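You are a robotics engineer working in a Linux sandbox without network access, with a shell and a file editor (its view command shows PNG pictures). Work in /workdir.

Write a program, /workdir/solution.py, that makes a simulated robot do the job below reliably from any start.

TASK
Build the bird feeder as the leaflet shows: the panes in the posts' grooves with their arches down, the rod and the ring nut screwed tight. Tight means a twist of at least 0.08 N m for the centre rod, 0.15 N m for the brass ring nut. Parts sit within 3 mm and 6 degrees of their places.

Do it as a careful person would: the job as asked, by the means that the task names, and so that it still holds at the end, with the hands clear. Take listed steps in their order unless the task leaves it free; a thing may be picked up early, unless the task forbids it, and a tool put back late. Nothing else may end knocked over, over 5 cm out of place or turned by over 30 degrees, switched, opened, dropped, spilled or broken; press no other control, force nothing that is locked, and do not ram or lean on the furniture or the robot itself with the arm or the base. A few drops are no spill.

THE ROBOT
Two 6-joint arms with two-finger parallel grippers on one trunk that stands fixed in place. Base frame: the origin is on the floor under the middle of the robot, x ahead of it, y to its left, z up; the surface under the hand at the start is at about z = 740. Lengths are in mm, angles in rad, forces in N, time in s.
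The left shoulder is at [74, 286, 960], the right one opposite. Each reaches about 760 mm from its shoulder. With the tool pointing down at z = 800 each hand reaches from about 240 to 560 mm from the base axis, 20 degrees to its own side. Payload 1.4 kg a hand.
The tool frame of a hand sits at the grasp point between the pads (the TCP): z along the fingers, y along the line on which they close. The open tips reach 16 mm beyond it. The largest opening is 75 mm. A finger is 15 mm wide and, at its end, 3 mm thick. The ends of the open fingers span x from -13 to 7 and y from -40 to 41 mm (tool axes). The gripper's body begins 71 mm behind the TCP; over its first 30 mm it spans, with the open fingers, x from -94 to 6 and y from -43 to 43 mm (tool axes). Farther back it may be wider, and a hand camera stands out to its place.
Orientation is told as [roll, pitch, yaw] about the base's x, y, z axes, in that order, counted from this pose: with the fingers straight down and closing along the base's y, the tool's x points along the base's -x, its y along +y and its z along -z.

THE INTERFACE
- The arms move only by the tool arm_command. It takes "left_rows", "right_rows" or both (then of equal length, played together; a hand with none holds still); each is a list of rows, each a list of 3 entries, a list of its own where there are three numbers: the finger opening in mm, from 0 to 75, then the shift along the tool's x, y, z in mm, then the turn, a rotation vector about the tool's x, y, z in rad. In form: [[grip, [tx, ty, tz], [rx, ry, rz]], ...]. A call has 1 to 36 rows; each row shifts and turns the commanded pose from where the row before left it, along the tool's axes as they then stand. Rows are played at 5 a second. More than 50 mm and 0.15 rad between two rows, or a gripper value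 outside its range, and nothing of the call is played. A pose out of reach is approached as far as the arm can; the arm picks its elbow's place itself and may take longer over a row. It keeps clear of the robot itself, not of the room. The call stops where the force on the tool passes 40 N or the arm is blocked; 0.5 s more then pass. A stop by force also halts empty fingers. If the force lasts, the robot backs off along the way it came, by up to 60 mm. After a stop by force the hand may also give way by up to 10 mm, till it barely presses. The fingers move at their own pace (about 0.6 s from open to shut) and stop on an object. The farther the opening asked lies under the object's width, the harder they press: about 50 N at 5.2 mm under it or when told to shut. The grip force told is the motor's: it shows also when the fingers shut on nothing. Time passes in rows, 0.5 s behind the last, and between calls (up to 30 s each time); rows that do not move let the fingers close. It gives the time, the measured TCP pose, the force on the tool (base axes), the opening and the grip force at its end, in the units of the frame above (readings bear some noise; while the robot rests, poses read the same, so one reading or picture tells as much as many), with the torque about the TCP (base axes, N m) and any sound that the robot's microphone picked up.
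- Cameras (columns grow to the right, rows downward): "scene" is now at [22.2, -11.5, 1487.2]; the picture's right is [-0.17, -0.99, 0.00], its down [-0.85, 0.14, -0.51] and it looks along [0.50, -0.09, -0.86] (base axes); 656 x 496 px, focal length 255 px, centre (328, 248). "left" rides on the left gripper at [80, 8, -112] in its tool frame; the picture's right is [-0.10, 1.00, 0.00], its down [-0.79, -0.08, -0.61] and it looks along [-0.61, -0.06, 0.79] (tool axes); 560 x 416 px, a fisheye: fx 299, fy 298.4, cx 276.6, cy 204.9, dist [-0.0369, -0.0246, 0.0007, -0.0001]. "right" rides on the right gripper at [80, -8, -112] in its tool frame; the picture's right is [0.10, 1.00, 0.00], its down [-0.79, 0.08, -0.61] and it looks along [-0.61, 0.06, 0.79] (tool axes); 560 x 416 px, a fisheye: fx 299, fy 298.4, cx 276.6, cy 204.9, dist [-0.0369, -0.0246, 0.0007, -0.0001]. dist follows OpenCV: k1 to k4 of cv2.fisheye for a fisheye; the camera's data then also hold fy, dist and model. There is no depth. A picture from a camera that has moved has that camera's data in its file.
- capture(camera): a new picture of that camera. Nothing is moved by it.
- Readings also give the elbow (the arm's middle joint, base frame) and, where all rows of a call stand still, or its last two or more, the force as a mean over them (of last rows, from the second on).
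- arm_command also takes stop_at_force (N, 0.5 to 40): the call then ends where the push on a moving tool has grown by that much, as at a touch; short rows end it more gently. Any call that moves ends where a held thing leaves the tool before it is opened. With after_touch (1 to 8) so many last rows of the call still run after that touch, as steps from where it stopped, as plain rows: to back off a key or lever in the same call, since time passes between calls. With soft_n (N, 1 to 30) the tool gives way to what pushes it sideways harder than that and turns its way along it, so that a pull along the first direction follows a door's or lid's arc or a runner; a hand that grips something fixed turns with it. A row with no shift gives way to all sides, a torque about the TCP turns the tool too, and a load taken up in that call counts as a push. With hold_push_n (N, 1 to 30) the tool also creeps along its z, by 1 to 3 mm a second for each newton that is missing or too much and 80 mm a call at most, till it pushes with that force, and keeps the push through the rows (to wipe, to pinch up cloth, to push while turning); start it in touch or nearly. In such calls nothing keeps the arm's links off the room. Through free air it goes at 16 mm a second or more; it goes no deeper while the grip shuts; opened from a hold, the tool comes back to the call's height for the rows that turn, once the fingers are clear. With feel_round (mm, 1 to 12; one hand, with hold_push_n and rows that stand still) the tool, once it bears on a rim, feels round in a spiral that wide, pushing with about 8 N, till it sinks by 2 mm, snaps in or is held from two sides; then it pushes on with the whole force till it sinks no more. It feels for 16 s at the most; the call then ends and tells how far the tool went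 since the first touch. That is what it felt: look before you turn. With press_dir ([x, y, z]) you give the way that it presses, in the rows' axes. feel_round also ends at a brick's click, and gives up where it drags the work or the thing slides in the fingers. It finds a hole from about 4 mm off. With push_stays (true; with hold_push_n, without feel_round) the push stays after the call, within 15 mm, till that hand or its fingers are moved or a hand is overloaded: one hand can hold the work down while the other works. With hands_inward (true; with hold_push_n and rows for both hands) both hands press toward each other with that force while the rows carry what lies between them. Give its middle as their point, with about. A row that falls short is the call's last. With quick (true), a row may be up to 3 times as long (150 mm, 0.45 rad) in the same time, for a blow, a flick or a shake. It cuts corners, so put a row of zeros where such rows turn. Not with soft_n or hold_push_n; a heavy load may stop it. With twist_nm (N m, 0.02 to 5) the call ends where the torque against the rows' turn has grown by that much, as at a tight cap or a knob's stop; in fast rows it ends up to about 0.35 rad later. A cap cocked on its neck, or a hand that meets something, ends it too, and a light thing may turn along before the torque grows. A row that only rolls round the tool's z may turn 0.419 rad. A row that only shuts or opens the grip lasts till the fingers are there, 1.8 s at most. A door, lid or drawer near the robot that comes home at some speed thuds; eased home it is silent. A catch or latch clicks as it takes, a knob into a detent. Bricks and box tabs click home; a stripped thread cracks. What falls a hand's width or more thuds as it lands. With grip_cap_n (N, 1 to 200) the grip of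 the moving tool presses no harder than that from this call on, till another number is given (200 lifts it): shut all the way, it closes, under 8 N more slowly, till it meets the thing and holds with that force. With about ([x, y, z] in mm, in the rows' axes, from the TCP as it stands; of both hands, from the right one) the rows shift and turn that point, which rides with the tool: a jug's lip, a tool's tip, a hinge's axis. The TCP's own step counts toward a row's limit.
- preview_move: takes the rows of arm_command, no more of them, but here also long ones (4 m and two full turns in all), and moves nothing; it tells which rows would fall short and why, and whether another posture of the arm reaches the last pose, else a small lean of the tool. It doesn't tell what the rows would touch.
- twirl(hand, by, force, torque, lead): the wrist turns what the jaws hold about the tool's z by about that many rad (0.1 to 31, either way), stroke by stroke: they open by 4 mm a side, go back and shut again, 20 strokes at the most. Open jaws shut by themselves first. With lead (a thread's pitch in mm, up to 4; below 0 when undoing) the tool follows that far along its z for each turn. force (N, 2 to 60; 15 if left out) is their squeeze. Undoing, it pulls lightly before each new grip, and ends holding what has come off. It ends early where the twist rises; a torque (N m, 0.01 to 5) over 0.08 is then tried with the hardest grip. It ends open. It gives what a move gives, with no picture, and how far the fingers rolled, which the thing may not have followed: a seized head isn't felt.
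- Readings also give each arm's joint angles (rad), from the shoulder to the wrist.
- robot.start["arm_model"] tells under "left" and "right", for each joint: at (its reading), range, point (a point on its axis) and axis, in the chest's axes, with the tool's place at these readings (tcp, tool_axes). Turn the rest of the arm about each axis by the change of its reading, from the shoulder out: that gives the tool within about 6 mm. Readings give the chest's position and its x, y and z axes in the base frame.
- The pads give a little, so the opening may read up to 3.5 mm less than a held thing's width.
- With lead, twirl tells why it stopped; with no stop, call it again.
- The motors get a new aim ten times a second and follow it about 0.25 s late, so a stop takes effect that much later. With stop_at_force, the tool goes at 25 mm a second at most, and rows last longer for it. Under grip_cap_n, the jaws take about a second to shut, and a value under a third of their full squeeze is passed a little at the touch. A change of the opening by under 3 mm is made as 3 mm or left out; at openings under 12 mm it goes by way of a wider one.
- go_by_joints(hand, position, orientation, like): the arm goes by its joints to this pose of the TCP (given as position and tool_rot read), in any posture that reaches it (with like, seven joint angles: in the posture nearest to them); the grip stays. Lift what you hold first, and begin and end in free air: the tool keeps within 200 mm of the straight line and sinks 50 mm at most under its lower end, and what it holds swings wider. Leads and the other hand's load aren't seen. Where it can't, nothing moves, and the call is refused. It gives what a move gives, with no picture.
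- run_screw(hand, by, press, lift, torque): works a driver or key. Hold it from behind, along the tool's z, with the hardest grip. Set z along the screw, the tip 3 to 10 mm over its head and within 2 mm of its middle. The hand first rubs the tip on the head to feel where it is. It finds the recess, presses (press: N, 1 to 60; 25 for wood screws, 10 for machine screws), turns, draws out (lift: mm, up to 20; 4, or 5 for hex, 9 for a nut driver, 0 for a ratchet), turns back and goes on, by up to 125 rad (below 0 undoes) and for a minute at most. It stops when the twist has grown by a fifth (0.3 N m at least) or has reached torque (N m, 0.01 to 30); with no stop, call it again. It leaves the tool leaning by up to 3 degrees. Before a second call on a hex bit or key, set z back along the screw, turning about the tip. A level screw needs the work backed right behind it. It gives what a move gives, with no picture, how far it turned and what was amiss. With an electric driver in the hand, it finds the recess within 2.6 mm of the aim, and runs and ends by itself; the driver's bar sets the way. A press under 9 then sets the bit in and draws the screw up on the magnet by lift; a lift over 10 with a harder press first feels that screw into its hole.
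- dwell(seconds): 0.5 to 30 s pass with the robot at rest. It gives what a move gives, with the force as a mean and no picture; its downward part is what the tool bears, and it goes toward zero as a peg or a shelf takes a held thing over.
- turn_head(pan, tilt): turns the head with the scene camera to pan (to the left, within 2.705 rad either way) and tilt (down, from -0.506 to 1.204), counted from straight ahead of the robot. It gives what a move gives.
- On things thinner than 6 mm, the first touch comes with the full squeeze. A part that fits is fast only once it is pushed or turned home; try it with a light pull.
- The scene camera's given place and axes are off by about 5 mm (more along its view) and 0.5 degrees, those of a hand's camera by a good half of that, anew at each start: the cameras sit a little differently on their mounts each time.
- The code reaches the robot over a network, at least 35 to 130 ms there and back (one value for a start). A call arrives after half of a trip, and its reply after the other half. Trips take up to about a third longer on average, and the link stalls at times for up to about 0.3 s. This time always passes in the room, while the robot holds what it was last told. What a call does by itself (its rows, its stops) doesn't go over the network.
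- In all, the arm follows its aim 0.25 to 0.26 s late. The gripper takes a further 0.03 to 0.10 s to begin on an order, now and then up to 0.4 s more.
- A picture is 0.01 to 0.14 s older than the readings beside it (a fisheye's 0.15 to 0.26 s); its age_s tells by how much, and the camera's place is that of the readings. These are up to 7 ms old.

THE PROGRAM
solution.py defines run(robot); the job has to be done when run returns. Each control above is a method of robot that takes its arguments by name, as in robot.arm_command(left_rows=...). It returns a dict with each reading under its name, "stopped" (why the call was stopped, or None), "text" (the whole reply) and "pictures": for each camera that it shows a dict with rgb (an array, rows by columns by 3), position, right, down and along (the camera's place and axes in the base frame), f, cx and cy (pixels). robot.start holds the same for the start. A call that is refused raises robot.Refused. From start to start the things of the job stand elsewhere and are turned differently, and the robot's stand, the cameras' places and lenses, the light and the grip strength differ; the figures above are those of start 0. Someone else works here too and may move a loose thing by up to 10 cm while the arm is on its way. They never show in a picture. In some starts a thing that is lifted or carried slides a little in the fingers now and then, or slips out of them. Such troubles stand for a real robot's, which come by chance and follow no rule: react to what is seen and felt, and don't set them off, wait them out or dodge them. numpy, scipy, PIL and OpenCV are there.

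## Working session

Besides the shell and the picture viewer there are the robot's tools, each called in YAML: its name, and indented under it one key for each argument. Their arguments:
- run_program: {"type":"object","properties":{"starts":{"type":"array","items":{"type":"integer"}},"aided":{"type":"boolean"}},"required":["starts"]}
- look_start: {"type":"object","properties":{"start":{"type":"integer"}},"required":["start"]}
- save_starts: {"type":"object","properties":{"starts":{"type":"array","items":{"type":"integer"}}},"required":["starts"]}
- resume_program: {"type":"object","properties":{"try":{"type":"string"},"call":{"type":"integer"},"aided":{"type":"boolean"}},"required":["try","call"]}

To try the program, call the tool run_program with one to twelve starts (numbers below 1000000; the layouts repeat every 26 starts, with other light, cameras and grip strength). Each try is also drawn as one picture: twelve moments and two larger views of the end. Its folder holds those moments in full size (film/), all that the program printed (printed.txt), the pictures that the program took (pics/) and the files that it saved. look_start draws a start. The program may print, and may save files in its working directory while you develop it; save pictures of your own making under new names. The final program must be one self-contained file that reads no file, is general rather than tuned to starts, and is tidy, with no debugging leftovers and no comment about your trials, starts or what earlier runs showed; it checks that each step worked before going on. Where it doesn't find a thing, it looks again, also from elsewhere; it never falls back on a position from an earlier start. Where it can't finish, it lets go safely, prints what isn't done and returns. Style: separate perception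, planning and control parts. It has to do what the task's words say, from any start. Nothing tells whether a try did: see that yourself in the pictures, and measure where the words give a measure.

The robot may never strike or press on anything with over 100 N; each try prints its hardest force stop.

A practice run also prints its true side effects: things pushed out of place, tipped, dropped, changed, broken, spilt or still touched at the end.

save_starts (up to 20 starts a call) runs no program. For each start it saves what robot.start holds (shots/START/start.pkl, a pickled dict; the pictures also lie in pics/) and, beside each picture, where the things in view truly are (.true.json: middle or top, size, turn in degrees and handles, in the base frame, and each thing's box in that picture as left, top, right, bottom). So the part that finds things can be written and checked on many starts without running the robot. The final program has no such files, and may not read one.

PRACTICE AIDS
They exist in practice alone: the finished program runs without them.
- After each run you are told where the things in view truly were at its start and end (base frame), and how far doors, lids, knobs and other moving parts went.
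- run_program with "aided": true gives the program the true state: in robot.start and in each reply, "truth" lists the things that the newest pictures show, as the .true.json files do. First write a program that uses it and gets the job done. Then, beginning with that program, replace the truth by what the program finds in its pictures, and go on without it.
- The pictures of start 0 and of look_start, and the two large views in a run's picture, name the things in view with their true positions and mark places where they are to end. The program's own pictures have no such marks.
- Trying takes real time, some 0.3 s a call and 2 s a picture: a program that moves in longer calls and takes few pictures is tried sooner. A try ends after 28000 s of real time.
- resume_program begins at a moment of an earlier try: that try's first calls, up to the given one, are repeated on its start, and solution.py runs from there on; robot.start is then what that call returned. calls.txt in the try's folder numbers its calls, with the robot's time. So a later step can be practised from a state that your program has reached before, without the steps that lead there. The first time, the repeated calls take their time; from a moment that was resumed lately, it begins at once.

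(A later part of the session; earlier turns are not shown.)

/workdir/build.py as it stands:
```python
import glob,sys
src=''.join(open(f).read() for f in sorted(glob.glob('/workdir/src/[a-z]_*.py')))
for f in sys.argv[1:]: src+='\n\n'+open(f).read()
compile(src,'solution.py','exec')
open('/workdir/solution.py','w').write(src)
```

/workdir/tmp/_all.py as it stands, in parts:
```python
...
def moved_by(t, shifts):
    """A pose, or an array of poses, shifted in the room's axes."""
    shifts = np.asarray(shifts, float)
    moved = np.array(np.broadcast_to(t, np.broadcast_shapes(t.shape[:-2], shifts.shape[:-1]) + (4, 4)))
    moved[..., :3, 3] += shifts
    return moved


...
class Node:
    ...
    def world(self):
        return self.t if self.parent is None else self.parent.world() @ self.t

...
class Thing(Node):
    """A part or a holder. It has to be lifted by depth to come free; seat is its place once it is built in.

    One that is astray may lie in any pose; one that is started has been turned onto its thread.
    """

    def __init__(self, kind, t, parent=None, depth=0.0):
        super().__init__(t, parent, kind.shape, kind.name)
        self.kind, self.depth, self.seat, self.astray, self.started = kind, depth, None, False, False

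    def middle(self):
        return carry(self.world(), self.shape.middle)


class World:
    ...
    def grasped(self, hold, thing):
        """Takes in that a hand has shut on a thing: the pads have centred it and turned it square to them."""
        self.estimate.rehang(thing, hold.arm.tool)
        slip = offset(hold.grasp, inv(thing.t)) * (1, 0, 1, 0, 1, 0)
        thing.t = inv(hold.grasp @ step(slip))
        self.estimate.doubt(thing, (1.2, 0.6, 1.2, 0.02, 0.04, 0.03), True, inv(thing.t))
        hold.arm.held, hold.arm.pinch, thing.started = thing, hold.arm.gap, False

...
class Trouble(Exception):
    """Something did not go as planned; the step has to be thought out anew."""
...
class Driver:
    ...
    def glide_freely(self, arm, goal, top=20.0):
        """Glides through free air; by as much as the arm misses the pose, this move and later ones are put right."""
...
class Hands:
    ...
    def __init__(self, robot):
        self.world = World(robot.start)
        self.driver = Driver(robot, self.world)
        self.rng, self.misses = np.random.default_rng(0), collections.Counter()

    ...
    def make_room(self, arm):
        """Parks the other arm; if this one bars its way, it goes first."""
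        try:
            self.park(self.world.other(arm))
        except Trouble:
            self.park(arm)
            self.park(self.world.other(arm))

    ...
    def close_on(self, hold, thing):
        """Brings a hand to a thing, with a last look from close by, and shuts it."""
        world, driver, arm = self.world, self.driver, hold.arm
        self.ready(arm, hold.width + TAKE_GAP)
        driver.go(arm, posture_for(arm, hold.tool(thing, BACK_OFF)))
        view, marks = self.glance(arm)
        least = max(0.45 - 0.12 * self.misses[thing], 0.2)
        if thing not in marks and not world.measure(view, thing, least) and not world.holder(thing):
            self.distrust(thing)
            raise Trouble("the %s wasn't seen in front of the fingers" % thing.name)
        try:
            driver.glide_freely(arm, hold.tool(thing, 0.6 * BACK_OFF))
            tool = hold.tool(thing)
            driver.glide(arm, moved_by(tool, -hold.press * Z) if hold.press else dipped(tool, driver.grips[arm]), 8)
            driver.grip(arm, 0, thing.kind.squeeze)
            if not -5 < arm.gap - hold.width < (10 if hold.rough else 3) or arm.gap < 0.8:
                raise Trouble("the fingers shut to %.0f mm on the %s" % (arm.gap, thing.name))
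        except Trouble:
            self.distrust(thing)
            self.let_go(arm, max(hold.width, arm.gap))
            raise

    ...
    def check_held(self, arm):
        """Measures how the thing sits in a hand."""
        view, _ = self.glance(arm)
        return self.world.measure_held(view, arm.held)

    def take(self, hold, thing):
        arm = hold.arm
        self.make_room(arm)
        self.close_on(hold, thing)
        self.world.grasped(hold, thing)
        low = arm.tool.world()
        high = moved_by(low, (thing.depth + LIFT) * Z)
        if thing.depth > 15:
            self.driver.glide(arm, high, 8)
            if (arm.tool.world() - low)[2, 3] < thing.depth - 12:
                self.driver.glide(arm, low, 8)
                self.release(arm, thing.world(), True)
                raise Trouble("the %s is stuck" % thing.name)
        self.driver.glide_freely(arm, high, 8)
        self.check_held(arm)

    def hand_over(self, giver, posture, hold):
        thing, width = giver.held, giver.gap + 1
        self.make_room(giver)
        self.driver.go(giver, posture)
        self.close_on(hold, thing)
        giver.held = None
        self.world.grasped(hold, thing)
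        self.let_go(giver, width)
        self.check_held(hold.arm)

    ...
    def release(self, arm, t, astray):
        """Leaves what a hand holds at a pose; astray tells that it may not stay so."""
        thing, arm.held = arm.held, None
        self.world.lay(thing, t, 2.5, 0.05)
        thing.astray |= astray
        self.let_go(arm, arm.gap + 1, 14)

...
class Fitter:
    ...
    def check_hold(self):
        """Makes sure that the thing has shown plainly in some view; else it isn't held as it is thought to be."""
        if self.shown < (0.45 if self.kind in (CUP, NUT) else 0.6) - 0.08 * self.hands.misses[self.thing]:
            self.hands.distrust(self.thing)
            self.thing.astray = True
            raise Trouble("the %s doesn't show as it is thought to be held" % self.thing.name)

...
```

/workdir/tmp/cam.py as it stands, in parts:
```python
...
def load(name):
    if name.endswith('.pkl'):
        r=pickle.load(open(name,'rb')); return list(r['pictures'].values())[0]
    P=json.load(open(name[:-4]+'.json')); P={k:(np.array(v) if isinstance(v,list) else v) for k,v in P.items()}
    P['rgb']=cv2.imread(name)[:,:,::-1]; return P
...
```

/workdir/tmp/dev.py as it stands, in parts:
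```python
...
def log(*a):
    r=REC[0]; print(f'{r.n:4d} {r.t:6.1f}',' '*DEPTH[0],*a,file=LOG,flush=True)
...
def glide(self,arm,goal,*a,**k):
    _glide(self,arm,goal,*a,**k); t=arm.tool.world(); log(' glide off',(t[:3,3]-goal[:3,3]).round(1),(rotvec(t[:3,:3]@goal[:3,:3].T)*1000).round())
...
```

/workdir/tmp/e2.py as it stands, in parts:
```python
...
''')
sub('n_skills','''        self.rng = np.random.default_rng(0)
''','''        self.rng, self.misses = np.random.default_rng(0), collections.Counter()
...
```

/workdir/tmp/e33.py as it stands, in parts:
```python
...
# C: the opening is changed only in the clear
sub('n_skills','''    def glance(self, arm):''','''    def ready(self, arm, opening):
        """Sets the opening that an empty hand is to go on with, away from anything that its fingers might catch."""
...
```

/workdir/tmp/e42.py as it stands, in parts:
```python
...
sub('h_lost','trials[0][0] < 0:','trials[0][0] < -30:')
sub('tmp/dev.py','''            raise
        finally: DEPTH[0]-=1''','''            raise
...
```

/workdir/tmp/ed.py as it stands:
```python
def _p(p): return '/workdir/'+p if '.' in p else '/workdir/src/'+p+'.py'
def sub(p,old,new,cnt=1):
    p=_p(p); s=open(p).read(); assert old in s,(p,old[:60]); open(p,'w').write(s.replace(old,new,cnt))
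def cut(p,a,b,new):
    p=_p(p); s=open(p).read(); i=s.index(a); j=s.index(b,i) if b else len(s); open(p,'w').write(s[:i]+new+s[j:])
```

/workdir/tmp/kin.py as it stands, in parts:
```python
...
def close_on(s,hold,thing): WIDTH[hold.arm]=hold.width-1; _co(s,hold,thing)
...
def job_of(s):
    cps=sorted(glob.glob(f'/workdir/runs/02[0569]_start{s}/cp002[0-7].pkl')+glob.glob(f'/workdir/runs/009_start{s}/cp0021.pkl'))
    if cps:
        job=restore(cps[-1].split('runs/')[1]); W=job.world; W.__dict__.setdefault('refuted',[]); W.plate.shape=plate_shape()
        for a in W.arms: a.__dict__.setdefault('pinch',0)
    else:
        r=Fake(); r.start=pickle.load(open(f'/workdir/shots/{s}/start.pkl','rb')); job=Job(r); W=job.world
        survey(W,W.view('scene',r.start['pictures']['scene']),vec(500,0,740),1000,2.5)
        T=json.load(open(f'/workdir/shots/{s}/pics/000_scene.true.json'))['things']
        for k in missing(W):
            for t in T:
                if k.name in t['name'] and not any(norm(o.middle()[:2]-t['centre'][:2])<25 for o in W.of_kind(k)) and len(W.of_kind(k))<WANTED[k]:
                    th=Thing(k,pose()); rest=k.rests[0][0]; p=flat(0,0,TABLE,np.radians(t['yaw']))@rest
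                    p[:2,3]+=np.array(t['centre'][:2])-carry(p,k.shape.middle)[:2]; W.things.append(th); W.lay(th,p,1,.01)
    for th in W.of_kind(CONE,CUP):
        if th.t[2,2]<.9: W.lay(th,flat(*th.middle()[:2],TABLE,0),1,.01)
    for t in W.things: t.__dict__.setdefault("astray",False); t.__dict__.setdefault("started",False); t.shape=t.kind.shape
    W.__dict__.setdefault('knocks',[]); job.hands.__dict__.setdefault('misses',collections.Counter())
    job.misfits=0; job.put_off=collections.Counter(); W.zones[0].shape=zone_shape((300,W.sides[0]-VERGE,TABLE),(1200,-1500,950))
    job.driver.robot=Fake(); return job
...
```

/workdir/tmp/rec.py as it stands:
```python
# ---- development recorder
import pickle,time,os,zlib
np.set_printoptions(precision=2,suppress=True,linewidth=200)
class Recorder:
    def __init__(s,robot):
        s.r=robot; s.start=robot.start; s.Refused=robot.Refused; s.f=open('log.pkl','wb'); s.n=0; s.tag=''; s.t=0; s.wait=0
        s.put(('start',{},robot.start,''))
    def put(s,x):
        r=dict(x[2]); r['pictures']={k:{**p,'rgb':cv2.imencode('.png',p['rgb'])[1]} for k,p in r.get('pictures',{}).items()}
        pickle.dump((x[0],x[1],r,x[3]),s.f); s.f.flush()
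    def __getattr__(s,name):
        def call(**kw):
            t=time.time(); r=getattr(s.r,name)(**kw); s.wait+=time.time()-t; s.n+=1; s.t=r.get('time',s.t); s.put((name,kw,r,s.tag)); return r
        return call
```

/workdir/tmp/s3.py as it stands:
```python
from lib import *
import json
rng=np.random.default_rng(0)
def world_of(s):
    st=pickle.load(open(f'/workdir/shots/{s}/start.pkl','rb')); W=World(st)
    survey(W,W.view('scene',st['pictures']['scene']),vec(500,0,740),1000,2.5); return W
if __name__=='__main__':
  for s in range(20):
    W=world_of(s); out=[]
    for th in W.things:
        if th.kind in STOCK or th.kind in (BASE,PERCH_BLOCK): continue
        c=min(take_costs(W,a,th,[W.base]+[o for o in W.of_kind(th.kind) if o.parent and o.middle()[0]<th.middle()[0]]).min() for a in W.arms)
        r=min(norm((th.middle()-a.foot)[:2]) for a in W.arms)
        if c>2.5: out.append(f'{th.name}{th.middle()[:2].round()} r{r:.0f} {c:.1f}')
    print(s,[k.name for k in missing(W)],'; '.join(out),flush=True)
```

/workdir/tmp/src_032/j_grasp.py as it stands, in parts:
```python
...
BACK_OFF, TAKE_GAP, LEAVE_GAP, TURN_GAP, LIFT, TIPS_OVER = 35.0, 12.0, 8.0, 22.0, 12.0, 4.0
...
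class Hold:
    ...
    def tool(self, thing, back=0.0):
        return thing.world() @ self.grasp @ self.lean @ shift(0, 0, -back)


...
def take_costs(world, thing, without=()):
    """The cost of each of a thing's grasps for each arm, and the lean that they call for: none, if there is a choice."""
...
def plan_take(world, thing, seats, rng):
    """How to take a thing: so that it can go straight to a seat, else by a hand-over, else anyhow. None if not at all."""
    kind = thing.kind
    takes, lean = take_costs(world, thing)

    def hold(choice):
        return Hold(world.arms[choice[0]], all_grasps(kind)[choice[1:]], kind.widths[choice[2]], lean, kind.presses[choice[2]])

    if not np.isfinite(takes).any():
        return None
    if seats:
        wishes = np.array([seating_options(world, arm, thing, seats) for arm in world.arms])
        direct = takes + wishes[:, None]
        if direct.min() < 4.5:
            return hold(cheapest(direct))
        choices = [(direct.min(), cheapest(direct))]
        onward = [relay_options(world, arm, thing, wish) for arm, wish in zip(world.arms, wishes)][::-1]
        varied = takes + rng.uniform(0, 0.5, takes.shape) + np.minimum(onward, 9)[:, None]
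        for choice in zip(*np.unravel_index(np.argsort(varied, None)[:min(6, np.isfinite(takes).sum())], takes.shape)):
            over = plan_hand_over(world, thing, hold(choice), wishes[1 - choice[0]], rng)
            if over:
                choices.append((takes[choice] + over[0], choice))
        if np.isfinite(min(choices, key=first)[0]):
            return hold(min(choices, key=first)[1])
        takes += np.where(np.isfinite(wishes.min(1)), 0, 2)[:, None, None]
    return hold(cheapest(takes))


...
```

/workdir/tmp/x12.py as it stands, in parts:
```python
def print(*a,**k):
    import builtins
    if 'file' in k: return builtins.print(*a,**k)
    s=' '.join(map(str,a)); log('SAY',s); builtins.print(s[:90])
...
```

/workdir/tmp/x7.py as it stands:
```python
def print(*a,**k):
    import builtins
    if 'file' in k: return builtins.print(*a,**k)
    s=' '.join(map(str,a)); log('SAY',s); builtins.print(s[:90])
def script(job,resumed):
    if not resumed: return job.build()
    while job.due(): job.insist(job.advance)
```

```bash
cd /workdir/tmp; python3 - <<'EOF'
import cv2,numpy as np
fs=['032_start30/dv/0189.jpg','032_start30/dv/0256.jpg','032_start32/dv/0141.jpg','032_start39/dv/0141.jpg']
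import glob,os
ims=[]
for f in fs:
    d,n=os.path.split('../runs/'+f); c=min(glob.glob(d+'/0*.jpg'),key=lambda p:abs(int(p[-8:-4])-int(n[:4]))); print(c)
    im=cv2.imread(c); ims.append(im[60:560,230:620])
cv2.imwrite('o.png',np.hstack(ims))
EOF
python3 - <<'EOF'
import pickle,numpy as np
np.set_printoptions(precision=2,suppress=True,linewidth=200)
for run,a,b in (('032_start30',183,193),('032_start32',135,146)):
    f=open(f'/workdir/runs/{run}/log.pkl','rb'); n=0
    while n<=b:
        x=pickle.load(f)
        if n>=a and x[0]=='arm_command':
            r=x[2]; print(run[-2:],n,len(x[1]['right_rows']),np.array(r['right_joint angles']),'F',np.array(r['right_force']),'M',np.array(r['right_moment']),r['right_finger_gap'],r['right_grip_force'])
        n+=1
EOF
```

```text
../runs/032_start30/dv/0189.jpg
../runs/032_start30/dv/0255.jpg
../runs/032_start32/dv/0141.jpg
../runs/032_start39/dv/0142.jpg
30 183 27 [ 0.89  0.51  0.    1.44  1.18  1.54 -1.8 ] F [1.  2.3 0. ] M [-0.01  0.01 -0.02] 35.5 0.1
30 185 1 [ 0.89  0.51  0.    1.44  1.18  1.54 -1.8 ] F [-0.3 -0.3 -0.8] M [-0.06 -0.08  0.03] 12.8 60.1
30 186 28 [0.69 0.56 0.   1.37 1.2  1.56 1.43] F [0.3 0.7 0.3] M [-0.09  0.08  0.12] 12.6 59.9
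30 187 1 [0.69 0.55 0.   1.38 1.19 1.55 1.44] F [-1.1 -0.8  0. ] M [-0.03  0.01  0.04] 35.5 0.1
30 188 27 [ 0.9   0.51  0.    1.44  1.18  1.54 -1.8 ] F [-2.1 -3.1 -0.9] M [-0.02 -0.06  0.01] 35.5 0.1
30 190 1 [ 0.89  0.51  0.    1.44  1.18  1.54 -1.8 ] F [-1.2 -0.5  0.4] M [ 0.04 -0.04 -0.01] 12.8 60.2
30 191 28 [0.69 0.56 0.   1.37 1.2  1.56 1.43] F [-3.3 -2.8 -0.2] M [-0.08  0.03  0.14] 12.6 59.9
30 192 1 [0.69 0.56 0.   1.37 1.2  1.55 1.43] F [ 0.8 -0.6  1. ] M [-0.01 -0.02  0.05] 35.5 0.2
30 193 27 [ 0.9   0.52  0.    1.42  1.19  1.54 -1.8 ] F [ 0.3  0.3 -0.6] M [ 0.    0.01 -0.02] 35.5 0.1
32 136 2 [ 0.96  0.46  0.    1.51  1.13  1.55 -1.57] F [2.4 3.5 1. ] M [-0.04  0.06 -0.02] 35.7 0.2
32 137 1 [ 0.96  0.46  0.    1.51  1.13  1.55 -1.57] F [ 0.4  0.5 -0.1] M [-0.09  0.02  0.01] 12.5 53.8
32 138 27 [0.75 0.45 0.   1.52 1.12 1.57 1.66] F [ 0.6  0.1 -0.7] M [-0.22  0.09  0.02] 12.5 53.6
32 139 1 [0.75 0.45 0.   1.52 1.12 1.57 1.66] F [-2.7 -2.3 -0.4] M [-0.02 -0.06  0.02] 35.7 0.2
32 140 27 [ 0.96  0.45  0.    1.52  1.13  1.55 -1.56] F [ 1.   0.3 -0.3] M [ 0.02 -0.02 -0.02] 35.7 0.1
32 142 1 [ 0.96  0.45  0.    1.52  1.12  1.55 -1.57] F [ 0.5  0.7 -0.2] M [-0.03  0.03  0.  ] 12.8 54.5
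32 143 27 [0.74 0.45 0.   1.52 1.12 1.57 1.66] F [2.3 1.2 0.8] M [-0.24  0.09 -0.02] 12.8 54.3
32 144 1 [0.75 0.45 0.   1.53 1.11 1.57 1.66] F [ 2.1  1.7 -0.6] M [-0.07 -0.09  0.03] 35.7 0.2
32 145 27 [ 0.96  0.45  0.    1.52  1.13  1.55 -1.57] F [ 1.5  1.3 -0.4] M [-0.02 -0.01 -0.02] 35.7 0.0
```

View /workdir/tmp/o.png

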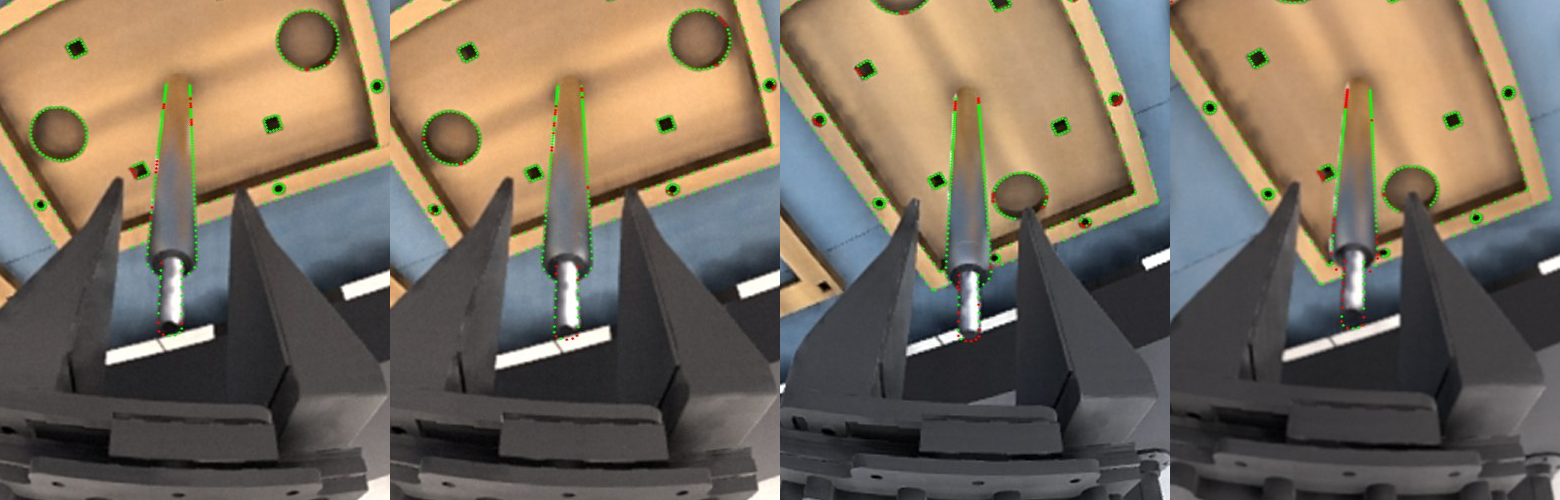

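```bash
cd /workdir/tmp; python3 - <<'EOF'
from ed import *
cut('n_skills','    def take(self, hold, thing):','    def hand_over','''    def pull_out(self, arm, high):
        """Pulls what a hand holds up out of its holder; if it doesn't come, it is left there."""
        thing, low = arm.held, arm.tool.world()
        with contextlib.suppress(Trouble):
            self.driver.glide(arm, high, 8)
        if not arm.held:
            raise Trouble("the %s slipped out of the fingers" % thing.name)
        if (arm.tool.world() - low)[2, 3] < thing.depth - 12:
            with contextlib.suppress(Trouble):
                self.driver.glide(arm, low, 8)
            thing.misses += 1
            self.release(arm, thing.world(), True)
            raise Trouble("the %s is stuck" % thing.name)

    def take(self, hold, thing):
        arm = hold.arm
        self.make_room(arm)
        self.close_on(hold, thing)
        self.world.grasped(hold, thing)
        high = moved_by(arm.tool.world(), (thing.depth + LIFT) * Z)
        if thing.depth > 15:
            self.pull_out(arm, high)
        self.driver.glide_freely(arm, high, 8)
        self.check_held(arm)

''')
sub('n_skills','self.rng, self.misses = np.random.default_rng(0), collections.Counter()','self.rng = np.random.default_rng(0)')
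sub('n_skills','self.misses[thing]','thing.misses',9)
sub('o_fit','self.hands.misses[self.thing]','self.thing.misses')
sub('f_world','''        self.kind, self.depth, self.seat, self.astray, self.started = kind, depth, None, False, False
''','''        self.kind, self.depth, self.seat, self.astray, self.started, self.misses = kind, depth, None, False, False, 0
''')
sub('f_world','''    One that is astray may lie in any pose; one that is started has been turned onto its thread.
''','''    One that is astray may lie in any pose; one that is started has been turned onto its thread. misses counts how
    often the fingers have failed on it.
''')
sub('j_grasp','''    takes, lean = take_costs(world, thing)

    def hold''','''    takes, lean = take_costs(world, thing)
    takes += rng.uniform(0, 0.4 * min(thing.misses, 3), takes.shape)

    def hold''')
sub('tmp/dev.py','t.__dict__.setdefault("started",False)','t.__dict__.setdefault("started",False); t.__dict__.setdefault("misses",0)')
EOF
sed -n 64,84p ../src/j_grasp.py; (OMP_NUM_THREADS=1 timeout 560 python3 kin.py 3 8 2>&1 | tail -5 | cut -c1-420) & (sleep 3; OMP_NUM_THREADS=1 timeout 560 python3 kin.py 14 17 2>&1 | tail -5 | cut -c1-420); wait
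```

```text
def take_costs(world, thing, without=()):
    """The cost of each of a thing's grasps for each arm, and the lean that they call for: none, if there is a choice."""
    kind, room, choices = thing.kind, still_room(world, (thing, *without)), []
    neighbours = Room([node for node in room.nodes if not node.hangs_on(thing.parent)])
    for lean in (0.0, 0.09, -0.09) if kind is PANE else (0.0,):
        grasps = all_grasps(kind) @ turn(X * lean)
        costs = np.array([grasp_costs(arm, room, kind, thing.world(), grasps, kind.widths + TAKE_GAP, thing.depth + LIFT)
                          for arm in world.arms])
        for arm, table in zip(world.arms, costs):
            spin, i = np.nonzero(np.isfinite(table))
            shut = hand_parts(arm, thing.world() @ grasps[spin, i], kind.widths[i])
            table[spin, i] += np.clip(2 - np.min([neighbours.gaps(*part) for part in shut], 0) / 4, 0, 3)
        choices.append((costs + kind.costs + 5 * abs(lean), lean))
        if choices[0][0].min() < 2:
            break
    return min(choices, key=lambda choice: choice[0].min())


def seat_costs(world, arm, thing, seat, grasps, widths):
    """The cost of each of some grasps for putting a thing into a seat, in each of the spins that it may have there."""
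    kind = thing.kind
  File "/workdir/tmp/_all.py", line 2259, in plan_take
    takes += rng.uniform(0, 0.4 * min(thing.misses, 3), takes.shape)
                                      ^^^^^^^^^^^^
AttributeError: 'Thing' object has no attribute 'misses'
8 CRASH   | sim 0 cpu 0
  File "/workdir/tmp/_all.py", line 2259, in plan_take
    takes += rng.uniform(0, 0.4 * min(thing.misses, 3), takes.shape)
                                      ^^^^^^^^^^^^
AttributeError: 'Thing' object has no attribute 'misses'
17 CRASH   | sim 0 cpu 0
```

```bash
cd /workdir/tmp; grep -n "astray\|started" kin.py cp.py lib.py | cut -c1-220
```

```text
kin.py:76:    for t in W.things: t.__dict__.setdefault("astray",False); t.__dict__.setdefault("started",False); t.shape=t.kind.shape
```

```bash
cd /workdir/tmp; sed -i 's/t.__dict__.setdefault("started",False); t.shape/t.__dict__.setdefault("started",False); t.__dict__.setdefault("misses",0); t.shape/' kin.py; (OMP_NUM_THREADS=1 timeout 560 python3 kin.py 3 8 2>&1 | tail -5 | cut -c1-420) & (sleep 3; OMP_NUM_THREADS=1 timeout 560 python3 kin.py 14 17 2>&1 | tail -5 | cut -c1-420); wait; cd ..; python3 build.py tmp/rec.py tmp/dev.py tmp/x7.py
```

```text
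3 OK   framLv cupLv drag site[322.  -0.  -0.] rodR coneR cupL(blind) cupL postR postR postR postR paneR paneR paneR paneR framL percR> draw percL>(blind) percR> percR roofL washL nutL> | sim 1107 cpu 46
8 OK   framLv drag site[322.   0.   0.] rodR coneR cupL cupL postR postR(blind) postR postR>> paneR paneR paneR paneR framL percR> percR percR(blind) percR>(blind) roofL washL nutL> | sim 1086 cpu 37
14 OK   framLv cupLv drag site[336.  80.  90.] rodR coneR cupL cupL postR postR postR postR paneR paneR paneR paneR framL percR>(blind) percR> percR percR> roofL washL nutL> | sim 1134 cpu 49
17 OK   percRv drag site[322.  50. 180.] rodR coneR cupL cupR(blind) postR postR postR postR paneR paneR paneR paneR framL percR percR> percR> percL>(blind) roofL washL nutL | sim 1080 cpu 45
```

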